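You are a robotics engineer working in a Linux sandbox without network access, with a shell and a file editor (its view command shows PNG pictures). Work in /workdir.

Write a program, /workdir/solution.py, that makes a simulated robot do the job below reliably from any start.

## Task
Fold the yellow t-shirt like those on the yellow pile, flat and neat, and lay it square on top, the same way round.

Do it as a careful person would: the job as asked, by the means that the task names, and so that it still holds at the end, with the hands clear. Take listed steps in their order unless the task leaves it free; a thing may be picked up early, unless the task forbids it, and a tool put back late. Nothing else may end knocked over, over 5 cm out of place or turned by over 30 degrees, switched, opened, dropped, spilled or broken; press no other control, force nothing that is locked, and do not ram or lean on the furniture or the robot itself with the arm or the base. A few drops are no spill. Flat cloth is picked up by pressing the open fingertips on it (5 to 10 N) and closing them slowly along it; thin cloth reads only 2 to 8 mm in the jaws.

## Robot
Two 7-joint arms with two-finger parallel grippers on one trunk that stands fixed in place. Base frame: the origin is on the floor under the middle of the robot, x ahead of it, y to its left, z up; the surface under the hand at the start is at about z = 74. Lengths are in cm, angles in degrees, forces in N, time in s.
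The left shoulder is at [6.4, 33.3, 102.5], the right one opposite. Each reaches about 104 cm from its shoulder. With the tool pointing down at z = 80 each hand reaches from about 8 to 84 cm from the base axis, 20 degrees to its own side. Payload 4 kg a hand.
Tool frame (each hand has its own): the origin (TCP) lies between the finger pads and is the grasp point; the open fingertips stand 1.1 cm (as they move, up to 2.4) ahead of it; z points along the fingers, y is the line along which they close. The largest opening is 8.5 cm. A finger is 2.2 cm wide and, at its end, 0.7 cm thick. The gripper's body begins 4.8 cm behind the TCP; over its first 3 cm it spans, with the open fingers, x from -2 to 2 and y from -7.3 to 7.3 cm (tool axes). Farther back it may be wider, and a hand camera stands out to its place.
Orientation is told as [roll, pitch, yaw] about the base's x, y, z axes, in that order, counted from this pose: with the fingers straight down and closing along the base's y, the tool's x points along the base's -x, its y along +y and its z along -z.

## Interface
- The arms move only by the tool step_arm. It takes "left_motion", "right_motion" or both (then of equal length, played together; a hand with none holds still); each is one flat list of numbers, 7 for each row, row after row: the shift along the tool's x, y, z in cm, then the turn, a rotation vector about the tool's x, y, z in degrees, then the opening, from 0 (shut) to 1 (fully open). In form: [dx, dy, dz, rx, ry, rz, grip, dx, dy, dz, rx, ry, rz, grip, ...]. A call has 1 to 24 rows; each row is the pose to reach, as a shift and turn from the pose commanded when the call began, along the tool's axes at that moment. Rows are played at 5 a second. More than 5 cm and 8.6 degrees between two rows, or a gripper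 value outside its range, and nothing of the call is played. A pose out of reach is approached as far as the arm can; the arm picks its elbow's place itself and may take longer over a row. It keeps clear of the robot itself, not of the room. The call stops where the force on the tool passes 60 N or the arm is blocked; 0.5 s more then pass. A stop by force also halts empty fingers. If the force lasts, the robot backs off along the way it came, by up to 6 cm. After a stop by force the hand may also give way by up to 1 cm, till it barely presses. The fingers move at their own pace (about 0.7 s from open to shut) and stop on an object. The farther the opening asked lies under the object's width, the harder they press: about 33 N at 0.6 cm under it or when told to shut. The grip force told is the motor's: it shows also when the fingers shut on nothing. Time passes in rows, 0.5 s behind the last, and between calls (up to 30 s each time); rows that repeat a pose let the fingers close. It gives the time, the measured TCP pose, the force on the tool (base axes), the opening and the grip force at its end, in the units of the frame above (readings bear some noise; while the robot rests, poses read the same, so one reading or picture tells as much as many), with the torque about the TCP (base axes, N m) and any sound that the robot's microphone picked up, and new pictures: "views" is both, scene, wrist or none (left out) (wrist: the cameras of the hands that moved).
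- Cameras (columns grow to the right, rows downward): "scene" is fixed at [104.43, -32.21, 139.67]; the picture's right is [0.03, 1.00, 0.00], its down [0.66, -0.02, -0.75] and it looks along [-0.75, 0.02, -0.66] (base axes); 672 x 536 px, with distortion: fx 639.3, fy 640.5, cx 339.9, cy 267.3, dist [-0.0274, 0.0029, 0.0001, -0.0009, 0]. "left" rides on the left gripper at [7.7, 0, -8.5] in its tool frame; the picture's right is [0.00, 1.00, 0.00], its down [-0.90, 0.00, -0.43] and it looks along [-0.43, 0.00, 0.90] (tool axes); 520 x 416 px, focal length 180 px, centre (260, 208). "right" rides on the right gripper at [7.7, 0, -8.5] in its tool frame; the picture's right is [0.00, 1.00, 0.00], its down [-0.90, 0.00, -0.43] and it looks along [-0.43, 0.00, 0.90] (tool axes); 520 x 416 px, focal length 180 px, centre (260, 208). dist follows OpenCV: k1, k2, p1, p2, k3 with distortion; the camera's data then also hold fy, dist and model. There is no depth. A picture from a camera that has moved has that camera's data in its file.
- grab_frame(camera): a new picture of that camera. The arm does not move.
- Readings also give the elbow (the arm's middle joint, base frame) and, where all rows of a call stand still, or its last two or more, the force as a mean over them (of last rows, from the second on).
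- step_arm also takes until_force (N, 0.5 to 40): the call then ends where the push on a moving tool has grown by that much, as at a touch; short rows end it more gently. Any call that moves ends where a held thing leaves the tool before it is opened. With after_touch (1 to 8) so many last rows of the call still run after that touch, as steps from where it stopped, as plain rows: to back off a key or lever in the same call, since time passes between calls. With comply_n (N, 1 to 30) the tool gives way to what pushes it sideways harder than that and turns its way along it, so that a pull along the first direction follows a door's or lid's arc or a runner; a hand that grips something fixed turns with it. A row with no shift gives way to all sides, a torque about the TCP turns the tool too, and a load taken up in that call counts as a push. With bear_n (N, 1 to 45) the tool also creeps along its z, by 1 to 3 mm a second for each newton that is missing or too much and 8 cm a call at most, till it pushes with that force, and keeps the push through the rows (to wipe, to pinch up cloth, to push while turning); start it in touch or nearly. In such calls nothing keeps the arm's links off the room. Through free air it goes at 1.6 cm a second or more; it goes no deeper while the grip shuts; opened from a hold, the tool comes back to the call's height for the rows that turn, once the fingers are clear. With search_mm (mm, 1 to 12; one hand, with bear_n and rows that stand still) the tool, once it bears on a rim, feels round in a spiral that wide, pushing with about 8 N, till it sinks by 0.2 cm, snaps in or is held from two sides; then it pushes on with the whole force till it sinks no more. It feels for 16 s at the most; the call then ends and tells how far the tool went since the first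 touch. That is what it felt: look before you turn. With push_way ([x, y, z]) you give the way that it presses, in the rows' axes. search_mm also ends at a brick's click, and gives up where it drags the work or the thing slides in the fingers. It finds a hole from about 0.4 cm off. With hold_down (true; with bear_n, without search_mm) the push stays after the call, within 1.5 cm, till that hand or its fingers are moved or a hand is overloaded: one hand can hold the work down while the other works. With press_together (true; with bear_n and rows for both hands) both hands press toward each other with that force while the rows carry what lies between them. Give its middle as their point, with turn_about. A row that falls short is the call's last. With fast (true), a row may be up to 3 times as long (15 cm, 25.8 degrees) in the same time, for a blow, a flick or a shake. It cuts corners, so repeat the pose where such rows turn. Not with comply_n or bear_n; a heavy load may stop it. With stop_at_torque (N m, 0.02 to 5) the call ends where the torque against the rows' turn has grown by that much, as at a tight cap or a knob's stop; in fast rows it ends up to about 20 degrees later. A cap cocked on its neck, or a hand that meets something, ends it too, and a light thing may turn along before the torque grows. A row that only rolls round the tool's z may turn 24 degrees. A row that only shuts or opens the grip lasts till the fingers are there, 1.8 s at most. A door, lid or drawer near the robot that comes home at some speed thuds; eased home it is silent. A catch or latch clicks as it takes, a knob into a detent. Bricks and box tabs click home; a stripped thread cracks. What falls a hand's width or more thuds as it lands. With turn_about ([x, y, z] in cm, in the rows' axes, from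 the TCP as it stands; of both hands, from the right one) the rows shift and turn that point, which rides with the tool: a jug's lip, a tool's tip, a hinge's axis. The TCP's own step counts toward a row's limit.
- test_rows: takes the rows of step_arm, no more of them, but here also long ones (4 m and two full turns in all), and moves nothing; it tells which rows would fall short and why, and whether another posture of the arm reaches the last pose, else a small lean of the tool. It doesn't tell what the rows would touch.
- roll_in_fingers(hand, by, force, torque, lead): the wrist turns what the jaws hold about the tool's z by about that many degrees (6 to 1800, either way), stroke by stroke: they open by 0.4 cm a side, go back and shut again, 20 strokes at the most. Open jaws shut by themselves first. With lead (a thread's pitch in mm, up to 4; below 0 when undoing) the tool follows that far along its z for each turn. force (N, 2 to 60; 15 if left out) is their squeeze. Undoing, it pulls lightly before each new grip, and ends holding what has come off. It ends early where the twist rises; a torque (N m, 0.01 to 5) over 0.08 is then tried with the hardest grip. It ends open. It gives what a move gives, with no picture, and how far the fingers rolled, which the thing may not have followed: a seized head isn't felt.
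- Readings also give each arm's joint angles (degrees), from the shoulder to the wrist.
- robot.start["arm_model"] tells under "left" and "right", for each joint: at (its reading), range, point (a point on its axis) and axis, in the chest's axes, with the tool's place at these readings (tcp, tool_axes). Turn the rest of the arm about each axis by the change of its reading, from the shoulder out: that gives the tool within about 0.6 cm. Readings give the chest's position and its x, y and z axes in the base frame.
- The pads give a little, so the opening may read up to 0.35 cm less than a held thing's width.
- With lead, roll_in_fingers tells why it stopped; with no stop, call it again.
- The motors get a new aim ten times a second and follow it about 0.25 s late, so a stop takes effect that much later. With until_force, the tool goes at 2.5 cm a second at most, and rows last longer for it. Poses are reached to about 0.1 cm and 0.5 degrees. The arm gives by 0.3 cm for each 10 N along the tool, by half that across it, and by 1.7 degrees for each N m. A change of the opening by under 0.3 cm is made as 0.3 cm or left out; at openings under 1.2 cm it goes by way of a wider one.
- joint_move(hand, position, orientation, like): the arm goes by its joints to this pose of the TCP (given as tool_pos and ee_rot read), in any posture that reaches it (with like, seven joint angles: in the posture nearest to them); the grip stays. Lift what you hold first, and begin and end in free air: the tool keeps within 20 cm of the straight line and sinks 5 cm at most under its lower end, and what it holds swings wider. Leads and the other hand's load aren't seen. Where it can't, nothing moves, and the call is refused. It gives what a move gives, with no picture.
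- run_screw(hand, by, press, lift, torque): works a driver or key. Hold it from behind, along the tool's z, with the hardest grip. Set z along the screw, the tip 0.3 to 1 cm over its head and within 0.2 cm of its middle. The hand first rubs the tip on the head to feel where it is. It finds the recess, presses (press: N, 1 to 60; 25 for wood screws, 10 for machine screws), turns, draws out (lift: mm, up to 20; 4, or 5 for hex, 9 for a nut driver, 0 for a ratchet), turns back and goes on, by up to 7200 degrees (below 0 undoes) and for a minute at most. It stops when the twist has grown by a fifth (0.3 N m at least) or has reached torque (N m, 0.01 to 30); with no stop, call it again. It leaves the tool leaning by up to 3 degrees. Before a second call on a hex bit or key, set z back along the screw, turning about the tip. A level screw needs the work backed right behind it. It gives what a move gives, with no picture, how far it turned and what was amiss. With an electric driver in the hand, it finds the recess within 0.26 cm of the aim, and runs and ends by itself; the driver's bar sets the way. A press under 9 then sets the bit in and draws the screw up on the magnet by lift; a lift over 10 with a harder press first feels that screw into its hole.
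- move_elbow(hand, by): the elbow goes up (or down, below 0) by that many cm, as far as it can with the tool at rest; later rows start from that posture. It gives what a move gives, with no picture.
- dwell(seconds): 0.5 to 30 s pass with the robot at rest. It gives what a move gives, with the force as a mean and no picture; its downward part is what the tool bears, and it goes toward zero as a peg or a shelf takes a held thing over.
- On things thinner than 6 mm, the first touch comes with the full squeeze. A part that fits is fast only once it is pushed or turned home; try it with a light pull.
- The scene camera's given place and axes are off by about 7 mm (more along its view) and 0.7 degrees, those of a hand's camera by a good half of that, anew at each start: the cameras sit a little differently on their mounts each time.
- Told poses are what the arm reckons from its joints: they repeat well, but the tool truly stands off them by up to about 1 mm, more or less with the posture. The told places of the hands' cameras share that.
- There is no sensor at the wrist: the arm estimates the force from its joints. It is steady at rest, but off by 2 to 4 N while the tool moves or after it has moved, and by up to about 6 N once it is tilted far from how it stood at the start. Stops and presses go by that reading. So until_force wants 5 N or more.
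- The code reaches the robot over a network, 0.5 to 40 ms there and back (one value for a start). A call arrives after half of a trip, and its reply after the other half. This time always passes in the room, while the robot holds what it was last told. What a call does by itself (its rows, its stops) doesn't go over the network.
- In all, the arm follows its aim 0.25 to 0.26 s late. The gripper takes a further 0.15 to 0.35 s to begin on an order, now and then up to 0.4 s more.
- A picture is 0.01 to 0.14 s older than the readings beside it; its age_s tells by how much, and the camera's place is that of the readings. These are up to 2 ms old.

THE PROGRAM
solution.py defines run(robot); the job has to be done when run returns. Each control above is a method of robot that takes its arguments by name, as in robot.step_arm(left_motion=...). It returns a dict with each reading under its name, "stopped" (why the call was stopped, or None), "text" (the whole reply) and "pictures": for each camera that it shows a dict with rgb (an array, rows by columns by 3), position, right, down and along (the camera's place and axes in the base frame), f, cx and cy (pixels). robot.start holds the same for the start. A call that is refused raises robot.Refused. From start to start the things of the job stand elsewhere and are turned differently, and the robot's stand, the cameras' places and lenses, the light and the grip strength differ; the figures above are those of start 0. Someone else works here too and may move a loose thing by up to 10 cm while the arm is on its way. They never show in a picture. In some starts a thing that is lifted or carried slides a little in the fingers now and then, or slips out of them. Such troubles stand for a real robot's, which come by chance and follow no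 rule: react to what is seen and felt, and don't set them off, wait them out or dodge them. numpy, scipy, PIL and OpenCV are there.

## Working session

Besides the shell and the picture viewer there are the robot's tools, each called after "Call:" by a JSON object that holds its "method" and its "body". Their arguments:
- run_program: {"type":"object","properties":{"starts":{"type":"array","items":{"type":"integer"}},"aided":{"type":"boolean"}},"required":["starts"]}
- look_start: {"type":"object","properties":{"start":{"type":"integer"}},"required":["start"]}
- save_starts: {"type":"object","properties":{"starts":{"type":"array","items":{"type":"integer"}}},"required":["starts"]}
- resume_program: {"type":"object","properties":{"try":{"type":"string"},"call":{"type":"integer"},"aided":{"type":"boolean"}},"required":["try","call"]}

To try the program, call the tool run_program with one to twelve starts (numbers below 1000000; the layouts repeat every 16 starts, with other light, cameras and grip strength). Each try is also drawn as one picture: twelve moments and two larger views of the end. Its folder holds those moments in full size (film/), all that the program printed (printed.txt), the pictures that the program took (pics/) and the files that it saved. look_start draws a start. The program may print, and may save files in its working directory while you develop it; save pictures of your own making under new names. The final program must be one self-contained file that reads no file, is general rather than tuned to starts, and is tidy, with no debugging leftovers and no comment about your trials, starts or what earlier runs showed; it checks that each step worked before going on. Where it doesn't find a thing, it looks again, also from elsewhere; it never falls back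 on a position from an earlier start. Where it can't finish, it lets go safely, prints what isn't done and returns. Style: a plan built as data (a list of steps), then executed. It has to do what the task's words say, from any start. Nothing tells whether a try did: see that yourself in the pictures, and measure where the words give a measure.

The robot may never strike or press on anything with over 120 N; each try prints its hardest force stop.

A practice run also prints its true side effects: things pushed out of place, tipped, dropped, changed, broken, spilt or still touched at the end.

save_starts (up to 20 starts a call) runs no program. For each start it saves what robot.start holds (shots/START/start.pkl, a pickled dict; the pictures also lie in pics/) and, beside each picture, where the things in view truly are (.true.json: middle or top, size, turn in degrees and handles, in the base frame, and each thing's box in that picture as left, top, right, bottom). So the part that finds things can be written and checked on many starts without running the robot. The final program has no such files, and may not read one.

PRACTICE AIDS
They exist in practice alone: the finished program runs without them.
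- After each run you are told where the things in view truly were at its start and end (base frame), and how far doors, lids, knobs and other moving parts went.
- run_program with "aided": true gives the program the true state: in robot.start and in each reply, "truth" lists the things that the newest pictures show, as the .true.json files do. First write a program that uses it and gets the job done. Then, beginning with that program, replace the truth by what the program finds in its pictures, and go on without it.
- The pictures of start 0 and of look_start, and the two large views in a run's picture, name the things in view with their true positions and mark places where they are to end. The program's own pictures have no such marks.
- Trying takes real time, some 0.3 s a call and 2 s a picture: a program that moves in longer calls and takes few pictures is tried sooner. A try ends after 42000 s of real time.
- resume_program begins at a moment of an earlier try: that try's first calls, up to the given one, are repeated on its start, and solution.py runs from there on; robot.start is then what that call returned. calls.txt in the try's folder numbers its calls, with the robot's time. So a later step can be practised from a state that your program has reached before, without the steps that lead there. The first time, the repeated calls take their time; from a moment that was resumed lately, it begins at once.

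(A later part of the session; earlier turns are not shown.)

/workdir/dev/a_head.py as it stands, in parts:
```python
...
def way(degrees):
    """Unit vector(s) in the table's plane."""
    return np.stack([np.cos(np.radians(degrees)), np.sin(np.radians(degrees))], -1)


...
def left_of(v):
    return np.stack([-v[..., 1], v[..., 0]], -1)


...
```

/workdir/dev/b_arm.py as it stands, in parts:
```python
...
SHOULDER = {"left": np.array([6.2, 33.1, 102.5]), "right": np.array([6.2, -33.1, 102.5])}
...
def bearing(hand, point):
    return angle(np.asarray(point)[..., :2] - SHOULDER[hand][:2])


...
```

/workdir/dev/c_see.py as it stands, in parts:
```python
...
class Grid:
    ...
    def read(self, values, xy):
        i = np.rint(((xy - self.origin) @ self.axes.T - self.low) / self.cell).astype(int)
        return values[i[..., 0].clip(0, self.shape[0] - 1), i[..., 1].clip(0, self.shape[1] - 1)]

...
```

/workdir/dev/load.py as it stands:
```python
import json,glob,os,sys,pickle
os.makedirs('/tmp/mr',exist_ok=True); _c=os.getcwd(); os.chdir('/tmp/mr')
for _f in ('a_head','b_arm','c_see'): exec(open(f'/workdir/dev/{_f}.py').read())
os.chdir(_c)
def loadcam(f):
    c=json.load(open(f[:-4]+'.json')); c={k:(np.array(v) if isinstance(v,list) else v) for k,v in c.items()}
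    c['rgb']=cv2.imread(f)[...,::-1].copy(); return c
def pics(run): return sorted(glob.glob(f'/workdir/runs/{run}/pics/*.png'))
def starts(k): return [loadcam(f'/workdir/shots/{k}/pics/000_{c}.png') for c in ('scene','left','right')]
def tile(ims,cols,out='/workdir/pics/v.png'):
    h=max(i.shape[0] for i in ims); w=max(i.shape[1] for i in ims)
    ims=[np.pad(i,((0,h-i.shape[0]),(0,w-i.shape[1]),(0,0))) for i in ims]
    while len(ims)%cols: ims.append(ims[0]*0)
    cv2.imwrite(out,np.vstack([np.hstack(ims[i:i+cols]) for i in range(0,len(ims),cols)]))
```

View /workdir/pics/v.png

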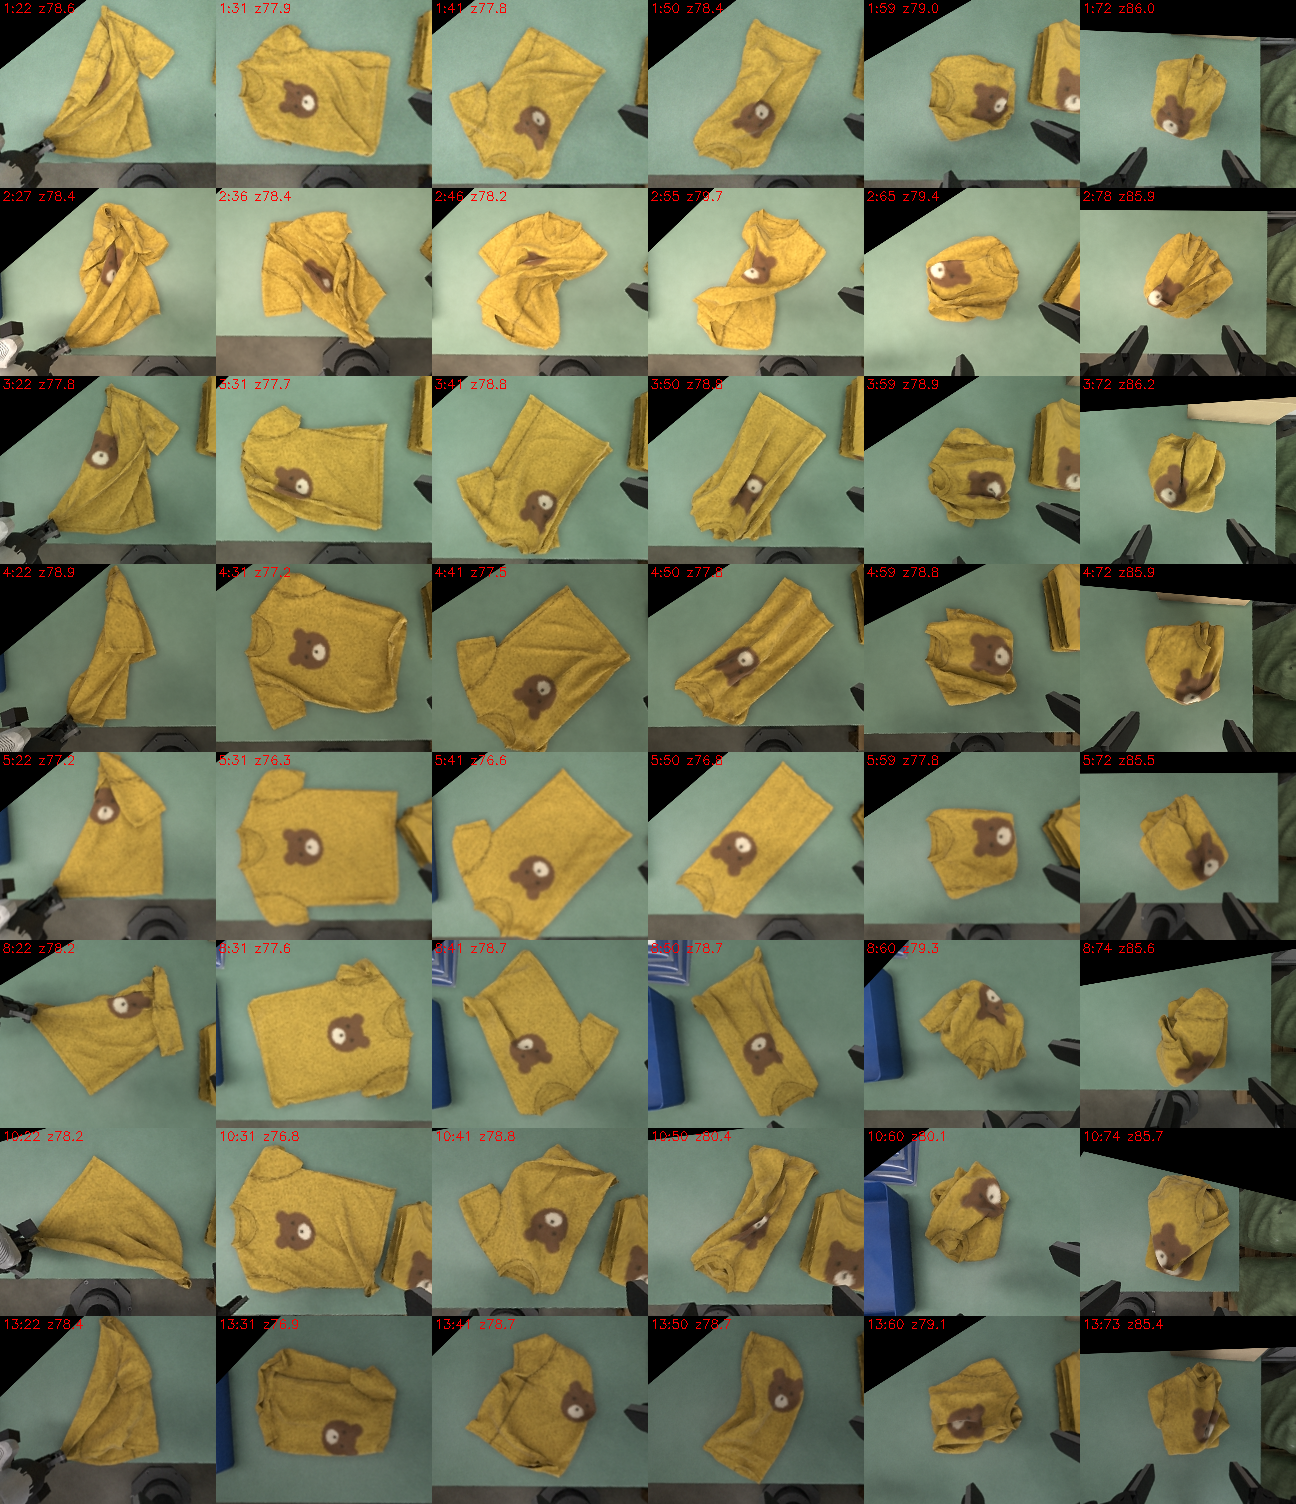

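```bash
cd /workdir; python3 - <<'E'
exec(open('/workdir/dev/strip.py').read())
ims=[]
for k in (5,1,3):
    P=pics(f'005_start{k}')[-4:]
    for f in P:
        im=cv2.imread(f); im=cv2.resize(im,(390,312),interpolation=cv2.INTER_AREA) if f!=P[-1] else cv2.resize(im[70:230,160:360],(390,312),interpolation=cv2.INTER_CUBIC)
        ims.append(im)
tile(ims,4)
for k in range(16):
    tr=[t for cam in ('scene','left','right') for t in json.load(open(f'/workdir/shots/{k}/pics/000_{cam}.true.json'))['things'] if t['name'].startswith('folded') and t['centre'][2]>78][0]
    c=np.array(tr['centre'][:2]); ex=way(tr['yaw']); ey=left_of(ex)
    d=lambda x,y:round(float(np.linalg.norm(c+x*ex+y*ey-SHOULDER['left'][:2])))
    print(k,c,'collar',tr['yaw']+90,'bearingL',round(bearing('left',c)),'D',d(0,0),'near-left',d(-7.5,-9.5),'near-right',d(7.5,-9.5),'far-left',d(-7.5,9.5),'R',round(np.linalg.norm(c-SHOULDER['right'][:2])))
E
for k in 0 6 9 15; do echo == $k; grep -v truth runs/005_start$k/log.txt | grep -B9 -A3 -m1 STOP | cut -c1-260; done
```

```text
0 [ 43.2 -55.8] collar -63.0 bearingL -67 D 96 near-left 87 near-right 88 far-left 106 R 43
1 [ 42.7 -72.1] collar -55.0 bearingL -71 D 111 near-left 100 near-right 105 far-left 119 R 53
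2 [ 42.4 -68.7] collar -78.0 bearingL -70 D 108 near-left 100 near-right 98 far-left 119 R 51
3 [ 50.3 -70.9] collar -51.0 bearingL -67 D 113 near-left 102 near-right 106 far-left 120 R 58
4 [ 45.  -80.5] collar -38.0 bearingL -71 D 120 near-left 108 near-right 117 far-left 124 R 61
5 [ 41.3 -68.4] collar -18.0 bearingL -71 D 107 near-left 96 near-right 108 far-left 108 R 50
6 [ 51.9 -60.5] collar -34.0 bearingL -64 D 104 near-left 92 near-right 100 far-left 109 R 53
7 [ 41.8 -70.6] collar -62.0 bearingL -71 D 110 near-left 99 near-right 102 far-left 118 R 52
8 [ 70.5 -21.8] collar -1.0 bearingL -40 D 85 near-left 72 near-right 83 far-left 88 R 65
9 [ 41.1 -84.2] collar -44.0 bearingL -73 D 122 near-left 110 near-right 118 far-left 127 R 62
10 [ 67.7 -48.5] collar -15.0 bearingL -53 D 102 near-left 90 near-right 100 far-left 106 R 63
11 [ 42.6 -68.3] collar -74.0 bearingL -70 D 108 near-left 99 near-right 98 far-left 118 R 51
12 [ 49.7 -71.1] collar -50.0 bearingL -67 D 113 near-left 102 near-right 107 far-left 120 R 58
13 [ 46.8 -70.9] collar -41.0 bearingL -69 D 112 near-left 100 near-right 107 far-left 117 R 55
14 [ 32.3 -78.6] collar -17.0 bearingL -77 D 115 near-left 104 near-right 117 far-left 114 R 52
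15 [ 65.9 -53.1] collar -76.0 bearingL -55 D 105 near-left 99 near-right 93 far-left 116 R 63
== 0
[21] look t=46.8 
    l: [67.4, -10.1, 75.5] head -30 lean 8 F[-0.5, 0.9, 0.7] w0.47 q[43, 73, 34, 34, -34, 71, 6] 
    r: [54.0, -33.7, 103.8] head -1 lean 12 F[-0.1, -1.1, 0.1] w8.48 q[-30, 19, -40, 87, 15, 67, -13]
   pinch right at [48.6, -27.5] head 7 lean 0 stop True dz -0.01 F 0.2 2.5 8.7 more 0.32 width 0.23
[26] hem t=54.1 
    l: [67.4, -10.1, 75.5] head -30 lean 8 F[-0.7, 0.5, -0.2] w0.47 q[43, 73, 34, 34, -34, 71, 6] 
    r: [48.6, -27.4, 74.4] head 8 lean 1 F[0.7, 0.4, 8.7] w0.23 q[-10, 44, -27, 109, 34, 35, -30]
   place cost 3.5 turn 90 A [45.0, -35.0] e -47
   place cost 13.9 turn 75 A [47.5, -27.5] e -62
   STOP 27 stopped in row 22 (left hand): the held thing left the tool; the commanded pose is now the measured one
[27] laid t=59.5 
    l: [82.5, -0.3, 120.0] head -37 lean 47 F[-0.6, 0.3, -0.3] w0.0 q[28, 46, 31, 26, -35, 66, 28] 
    r: [101.7, -21.2, 119.2] head 101 lean 67 F[-0.3, 0.8, -1.2] w0.23 q[0, 59, -42, 22, 49, 37, 78]
== 6
[1] survey t=3.0 
    l: [69.8, -8.5, 106.8] head -33 lean 30 F[-3.0, 1.8, 2.2] w8.5 q[48, 44, 41, 46, -36, 68, 15] 
    r: [50.6, -50.3, 115.8] head -21 lean 12 F[0.8, -1.9, -1.0] w8.5 q[-58, 23, -63, 66, 25, 91, -18]
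   tip [71.0, -25.8] 0.28721172 neck [72.5, -30.5, 74.1]
   pinch right at [70.4, -27.5] head 5 lean 0 stop True dz 0.01 F 1.9 3.3 6.8 more 0.37 width 0.62
[9] tip t=15.0 
    l: [69.8, -8.5, 106.8] head -33 lean 30 F[-1.5, 1.5, 1.1] w8.5 q[48, 44, 41, 46, -35, 68, 15] 
    r: [70.6, -27.7, 74.5] head 5 lean 1 F[-0.7, -1.9, 6.8] w0.62 q[-11, 68, -42, 56, 42, 68, -21]
   tail plan [67.5, -20.0] -82.50000000000001 0.4755891337074807
   STOP 10 stopped in row 5 (right hand): the held thing left the tool; the commanded pose is now the measured one
[10] tail laid t=16.5 
    l: [69.7, -8.2, 106.8] head -33 lean 30 F[-2.3, 0.8, 1.6] w8.5 q[48, 44, 41, 47, -35, 67, 15] 
    r: [70.5, -27.5, 88.1] head 5 lean 0 F[1.0, -1.4, 0.2] w0.0 q[-9, 60, -45, 47, 38, 84, -17]
== 9
[1] survey t=3.2 
    l: [71.0, -12.7, 106.7] head -35 lean 32 F[-2.4, -2.2, 0.4] w8.52 q[50, 51, 52, 38, -47, 71, 16] 
    r: [52.7, -53.8, 115.8] head -24 lean 12 F[1.0, 0.5, -0.2] w8.52 q[-54, 27, -57, 59, 27, 93, -17]
   tip [76.5, -35.4] 0.29979035 neck [76.7, -39.8, 74.1]
   pinch right at [75.4, -36.9] head -3 lean 0 stop True dz 0.12 F 1.4 3.9 6.5 more 0.31 width 0.64
[9] tip t=15.8 
    l: [71.0, -12.7, 106.8] head -35 lean 32 F[-3.0, -1.5, 0.4] w8.52 q[50, 50, 52, 38, -47, 71, 16] 
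    r: [75.5, -36.9, 74.5] head -3 lean 0 F[1.9, 0.7, 6.5] w0.64 q[-14, 75, -44, 36, 43, 78, -14]
   tail plan [65.0, -27.5] -82.50000000000001 0.8959204954920623
   STOP 10 stopped in row 4 (right hand): the held thing left the tool; the commanded pose is now the measured one
[10] tail laid t=17.1 
    l: [71.0, -12.7, 106.8] head -35 lean 32 F[-3.1, -1.7, 0.3] w8.52 q[50, 50, 52, 38, -47, 71, 16] 
    r: [75.4, -36.9, 84.8] head -3 lean 0 F[0.7, 0.9, -0.1] w0.0 q[-12, 69, -44, 28, 40, 90, -10]
== 15
```

View /workdir/pics/v.png

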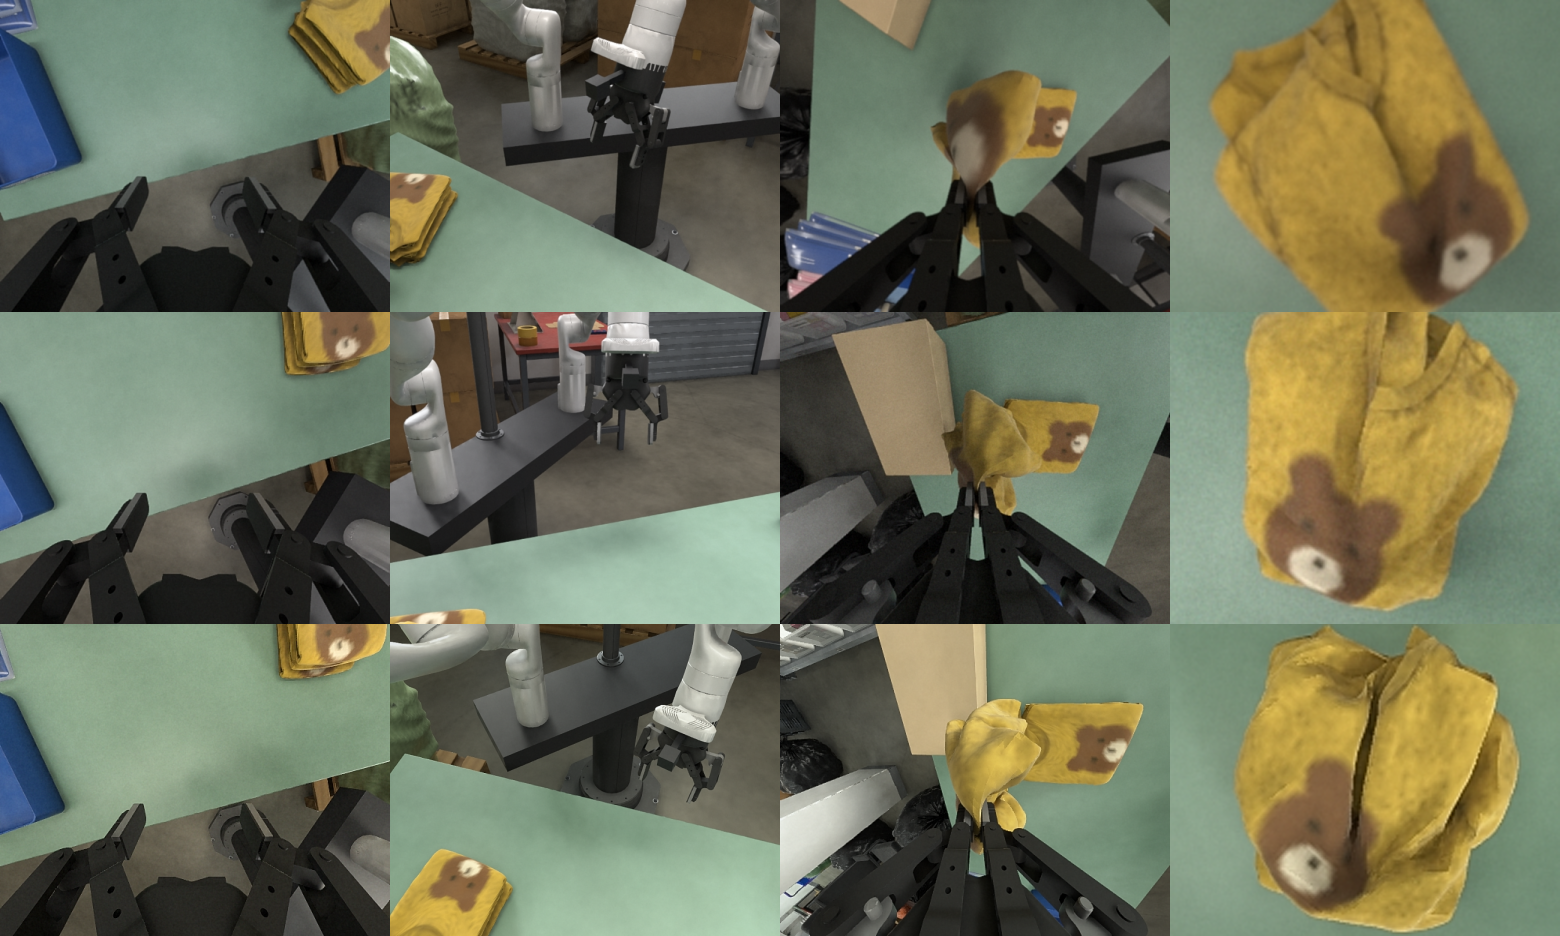

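```bash
cd /workdir; grep -v truth runs/005_start15/log.txt | sed -n '5,40p' | cut -c1-200 | grep -v "^ *~\|^ *File"; for k in 0 1 2 3 4 5 6 8 9 10 13; do echo "== $k"; grep -h "pinch\|span\|corner \|flat:\|STOP" runs/005_start$k/log.txt | sed 's/   pinch \(.\)[a-z]* at \[.*\] head [-0-9]* /\1 /; s/stop \(.\)[a-z]*/\1/; s/corner \[.*\] far/far/' | python3 -c "
import sys,re
print(' | '.join(re.sub(r'(\d\.\d)\d{3,}',r'\1',l.strip()).replace('lean ','l').replace('width ','w').replace('more ','m')[:62] for l in sys.stdin))"; done; python3 - <<'E'
t=[float(l.split()[1]) for l in open('/workdir/runs/005_start5/calls.txt')]
print([f'{i+2}:{b-a:.1f}' for i,(a,b) in enumerate(zip(t,t[1:])) if b-a>.15])
E
```

```text
   TIGHT 4 3.1
   tip [78.1, -4.8] 0.28721172 neck [80.5, -8.6, 74.1]
   TIGHT 6 0.5
   TIGHT 7 3.4
   pinch right at [78.0, -6.6] head 20 lean 40 stop True dz 0.10 F 0.4 1.1 6.9 more 0.53 width 0.17
[9] tip t=13.9 
    l: [69.2, -8.7, 106.8] head -34 lean 30 F[-0.7, -2.8, 1.3] w8.51 q[50, 45, 47, 47, -40, 68, 18] 
    r: [78.2, -6.7, 75.1] head 20 lean 41 F[2.5, -2.0, 6.9] w0.17 q[5, 62, -28, 83, 106, 18, -90]
   tail plan [75.0, -10.0] -75.00000000000003 0.49227950924593766
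   TIGHT 10 -2.1
Traceback (most recent call last):
Refused: row 1 steps farther than a row can; nothing moved

== 0
r l0 T dz 0.01 F -0.8 2.4 6.3 m0.27 w0.57 | l l30 F dz -0.24 F -0.4 4.1 6.5 m0.29 w0.52 | span 39.9 | far 27.2 held 0 0.0 off truth 0.2 | r l0 T dz -0.01 F 0.2 2.5 8.7 m0.32 w0.23 | STOP 27 stopped in row 22 (left hand): the held thing left the | J.lay(A, E, N, span, [(51, 46), (39, 38)], 0.6)
== 1
r l0 T dz 0.08 F 1.5 3.8 7.6 m0.32 w0.19 | l l38 F dz -0.20 F -0.7 4.5 5.7 m0.28 w0.25 | span 39.4 | far 28.4 held 0 2.3 off truth 5.2 | r l0 T dz -0.09 F 0.5 3.2 12.2 m0.29 w0.25 | flat: hem 23.5 len 38.6 area 1114.625 face 1.0 | l l36 T dz -0.21 F 0.5 2.7 6.7 m0.44 w0.4 | r l0 T dz -0.17 F -0.2 3.0 9.6 m0.27 w0.31 | l l20 T dz -0.16 F -1.1 -0.3 5.6 m0.47 w0.37 | r l4 T dz -0.05 F 0.3 3.2 6.1 m0.30 w0.56 | l l40 T dz -0.54 F 0.8 1.2 5.2 m0.55 w0.31 | r l-2 T dz -0.26 F 0.1 2.8 11.1 m0.29 w0.53 | r l0 F dz -0.39 F 1.4 6.4 11.1 m0.28 w0.65
== 2
r l20 T dz 0.07 F 0.3 1.7 9.4 m0.44 w0.0 | r l20 T dz 0.01 F -1.1 2.4 10.2 m0.49 w0.57 | l l32 F dz -0.24 F -0.5 4.1 4.7 m0.29 w0.15 | span 39.7 | far 27.7 held 0 9.4 off truth 7.0 | r l0 T dz 0.00 F 0.4 2.7 7.5 m0.32 w0.49 | flat: hem 4.5 len 36.4 area 834.5 face 1.0 | l l40 T dz -0.08 F 1.4 2.3 5.2 m0.52 w0.19 | r l10 T dz -0.01 F -0.4 1.5 6.6 m0.37 w0.27 | l l40 T dz 0.06 F -0.3 1.4 4.8 m0.48 w0.19 | r l16 T dz -0.20 F -2.3 1.0 2.7 m0.32 w0.27 | l l50 T dz -0.39 F 0.0 3.7 7.4 m0.39 w0.19 | r l-2 T dz -0.38 F -0.5 -0.5 6.5 m0.44 w0.27 | r l0 F dz -0.73 F 0.0 0.7 9.7 m0.50 w0.84
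== 3
r l0 T dz 0.14 F 0.1 2.8 5.3 m0.29 w0.2 | l l30 T dz -0.14 F 0.3 1.7 7.2 m0.47 w0.2 | span 40.0 | far 28.9 held 0 3.0 off truth 4.8 | r l0 T dz -0.16 F -0.5 1.1 10.1 m0.36 w0.24 | flat: hem 21.4 len 40.1 area 1094.8 face 1.0 | l l38 T dz -0.15 F 1.3 0.6 7.5 m0.61 w0.44 | r l0 T dz -0.12 F 0.3 2.6 9.3 m0.32 w0.4 | l l20 T dz 0.03 F -0.1 1.0 7.2 m0.45 w0.44 | r l8 T dz -0.24 F -0.4 -0.3 5.4 m0.47 w0.33 | l l40 T dz -0.54 F -0.2 2.1 5.3 m0.45 w0.4 | r l0 T dz -0.35 F -0.1 2.8 6.6 m0.28 w0.77 | r l0 F dz -0.62 F -0.1 -0.6 7.0 m0.50 w0.73
== 4
r l0 T dz -0.02 F 1.5 4.0 9.3 m0.31 w0.61 | l l38 T dz 0.00 F 0.0 1.7 4.8 m0.47 w0.22 | span 40.7 | far 14.4 held 0 0.9 off truth 10.6 | r l40 T dz 0.27 F 2.6 5.6 8.9 m0.41 w0.72 | flat: hem 20.1 len 40.3 area 1388.375 face 1.0 | l l44 T dz -0.10 F 0.7 0.9 5.3 m0.57 w0.5 | r l0 T dz 0.13 F 0.5 3.3 9.6 m0.29 w0.47 | l l40 T dz -0.07 F -0.5 0.8 3.7 m0.50 w0.22 | r l0 T dz 0.02 F 1.6 2.4 7.7 m0.40 w0.4 | l l42 T dz -0.54 F 0.9 2.0 5.1 m0.52 w0.43 | r l-2 T dz -0.18 F 1.3 2.5 7.9 m0.37 w0.29 | r l0 F dz -0.62 F 1.7 3.7 14.5 m0.44 w0.83
== 5
r l0 T dz -0.06 F -0.5 0.3 6.0 m0.40 w0.29 | l l44 T dz -0.09 F -0.7 -0.1 5.1 m0.55 w0.38 | span 38.3 | far 28.6 held 0 2.0 off truth 0.4 | r l0 T dz -0.07 F -0.3 1.9 8.2 m0.32 w0.19 | flat: hem 30.9 len 42.1 area 1470.4 face 1.0 | l l36 T dz -0.22 F 0.2 1.2 6.3 m0.51 w0.38 | r l0 T dz -0.11 F -1.0 2.3 10.7 m0.26 w0.45 | l l34 T dz -0.32 F -1.6 2.3 4.3 m0.34 w0.19 | r l10 T dz -0.19 F -1.1 0.8 8.2 m0.37 w0.38 | l l40 F dz -0.54 F 0.9 3.9 7.1 m0.41 w0.61 | r l0 F dz -0.42 F -1.7 3.7 5.1 m0.15 w0.58 | r l0 F dz -0.79 F 0.5 -1.6 6.5 m0.50 w0.7
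== 6
r l0 T dz 0.01 F 1.9 3.3 6.8 m0.37 w0.62 | STOP 10 stopped in row 5 (right hand): the held thing left the | l l50 T dz -0.14 F 1.6 1.1 6.5 m0.63 w0.51 | span 14.0 | far 25.5 held 1 12.0 off truth 13.0 | r l0 T dz 1.22 F 7.8 3.2 11.9 m0.50 w0.7 | STOP 26 stopped in row 5 (right hand): the held thing left the | J.lay(A, E, N, span, [(51, 46), (39, 38)], 0.6)
== 8
r l28 T dz 0.05 F 0.3 3.8 5.3 m0.34 w0.64 | l l0 T dz 0.07 F 1.6 2.3 9.1 m0.41 w0.48 | span 35.0 | far 28.4 held 0 0.2 off truth 0.7 | r l8 T dz -0.12 F -0.6 2.5 5.6 m0.30 w0.55 | flat: hem 29.2 len 40.7 area 1351.75 face 1.0 | l l0 T dz -0.03 F 0.0 2.0 6.1 m0.33 w0.37 | r l10 T dz -0.12 F -0.3 1.0 6.6 m0.41 w0.39 | l l44 T dz -0.09 F 0.6 2.2 4.0 m0.49 w0.28 | r l20 T dz -0.10 F -1.2 2.8 4.7 m0.29 w0.28 | l l-12 T dz 0.18 F -0.2 1.9 5.0 m0.29 w0.44 | r l52 T dz -0.22 F 0.8 0.8 4.6 m0.60 w0.69 | r l52 F dz -0.63 F 0.3 0.2 3.1 m0.66 w0.85
== 9
r l0 T dz 0.12 F 1.4 3.9 6.5 m0.31 w0.64 | STOP 10 stopped in row 4 (right hand): the held thing left the | l l40 F dz -0.26 F -0.1 5.2 7.8 m0.28 w0.52 | span 15.6 | far 35.7 held 1 4.0 off truth 23.3 | r l40 T dz 0.77 F 1.5 3.2 9.9 m0.48 w0.64 | STOP 26 stopped in row 24 (right hand): the arm was blocked; t | J.lay(A, E, N, span, [(51, 46), (39, 38)], 0.6)
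== 10
r l0 T dz -0.14 F 0.0 2.4 4.7 m0.31 w0.62 | l l0 T dz 0.17 F 1.1 2.4 6.6 m0.37 w0.59 | span 41.5 | far 28.7 held 0 0.9 off truth 2.2 | r l16 T dz -0.42 F 0.8 1.8 5.5 m0.44 w0.16 | flat: hem 26.1 len 39.2 area 1349.0 face 1.0 | l l0 T dz -0.04 F 0.8 0.9 5.9 m0.44 w0.23 | r l0 T dz 0.40 F 0.0 2.8 7.8 m0.29 w0.27 | l l10 T dz -0.22 F -1.3 1.3 5.9 m0.33 w0.27 | r l30 T dz -0.17 F 0.0 1.0 6.8 m0.49 w0.2 | l l40 T dz 0.09 F 1.6 1.9 1.9 m0.56 w0.23 | r l-22 T dz 0.23 F 0.2 1.6 6.6 m0.29 w0.59 | r l54 F dz 0.49 F -2.1 -0.1 0.4 m0.61 w0.35
== 13
r l0 T dz -0.02 F 4.0 2.9 10.6 m0.50 w0.45 | l l30 T dz 0.22 F 1.8 3.0 6.9 m0.48 w0.19 | span 40.3 | far 27.2 held 1 6.2 off truth 6.7 | r l20 T dz -0.16 F 4.9 5.4 17.9 m0.49 w0.24 | flat: hem 12.5 len 30.1 area 937.3 face 1.0 | l l44 T dz -0.21 F 0.6 2.8 6.7 m0.46 w0.64 | r l40 T dz -0.22 F 2.0 4.1 9.9 m0.46 w0.24 | l l22 T dz -0.23 F 0.7 2.7 7.2 m0.41 w0.29 | r l10 T dz -0.15 F 3.7 3.6 10.6 m0.48 w0.45 | l l40 T dz -0.55 F 1.0 3.2 7.2 m0.45 w0.32 | r l-2 T dz -0.30 F 2.2 5.8 8.5 m0.24 w0.48 | r l0 T dz -0.38 F 1.9 5.6 8.5 m0.35 w0.51
['4:1.4', '6:1.4', '7:0.9', '8:2.2', '9:2.3', '10:5.4', '11:3.1', '14:1.3', '15:0.9', '16:1.6', '17:10.8', '18:5.5', '19:2.1', '20:2.7', '21:2.0', '23:1.1', '24:1.6', '25:1.6', '26:2.8', '27:5.8', '28:4.1', '29:2.9', '30:2.5', '33:2.3', '34:1.1', '35:1.7', '36:6.5', '37:5.7', '38:2.7', '39:2.0', '40:3.4', '43:2.8', '44:1.0', '45:1.7', '46:6.5', '47:4.5', '48:2.9', '49:2.2', '52:2.5', '53:1.7', '54:1.4', '55:6.5', '56:5.9', '57:2.3', '58:2.4', '61:1.4', '62:0.9', '63:1.8', '64:3.5', '65:4.3', '69:3.6', '70:1.9', '71:1.6']
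```

```bash
cd /workdir; ls dev; ls runs | tail -30; wc -l dev/*.py
```

```text
a_head.py
b_arm.py
base.py
c_see.py
e2.py
e3.py
key.py
lib.py
load.py
mall.sh
mock.py
mockrun.py
old
ortho.py
see.py
sheet.py
strip.py
t1.py
topmap.py
world.py
002_start10
003_start10
003_start11
003_start2
003_start3
004_start1
004_start10
004_start11
004_start12
004_start13
004_start14
004_start2
004_start3
004_start4
004_start7
004_start8
004_start9
005_start0
005_start1
005_start10
005_start13
005_start15
005_start2
005_start3
005_start4
005_start5
005_start6
005_start8
005_start9
   44 dev/a_head.py
  264 dev/b_arm.py
   97 dev/base.py
  114 dev/c_see.py
   47 dev/e2.py
  244 dev/e3.py
    1 dev/key.py
   68 dev/lib.py
   14 dev/load.py
  100 dev/mock.py
   12 dev/mockrun.py
   15 dev/ortho.py
   52 dev/see.py
   12 dev/sheet.py
   22 dev/strip.py
   15 dev/t1.py
   32 dev/topmap.py
   88 dev/world.py
 1241 total
```

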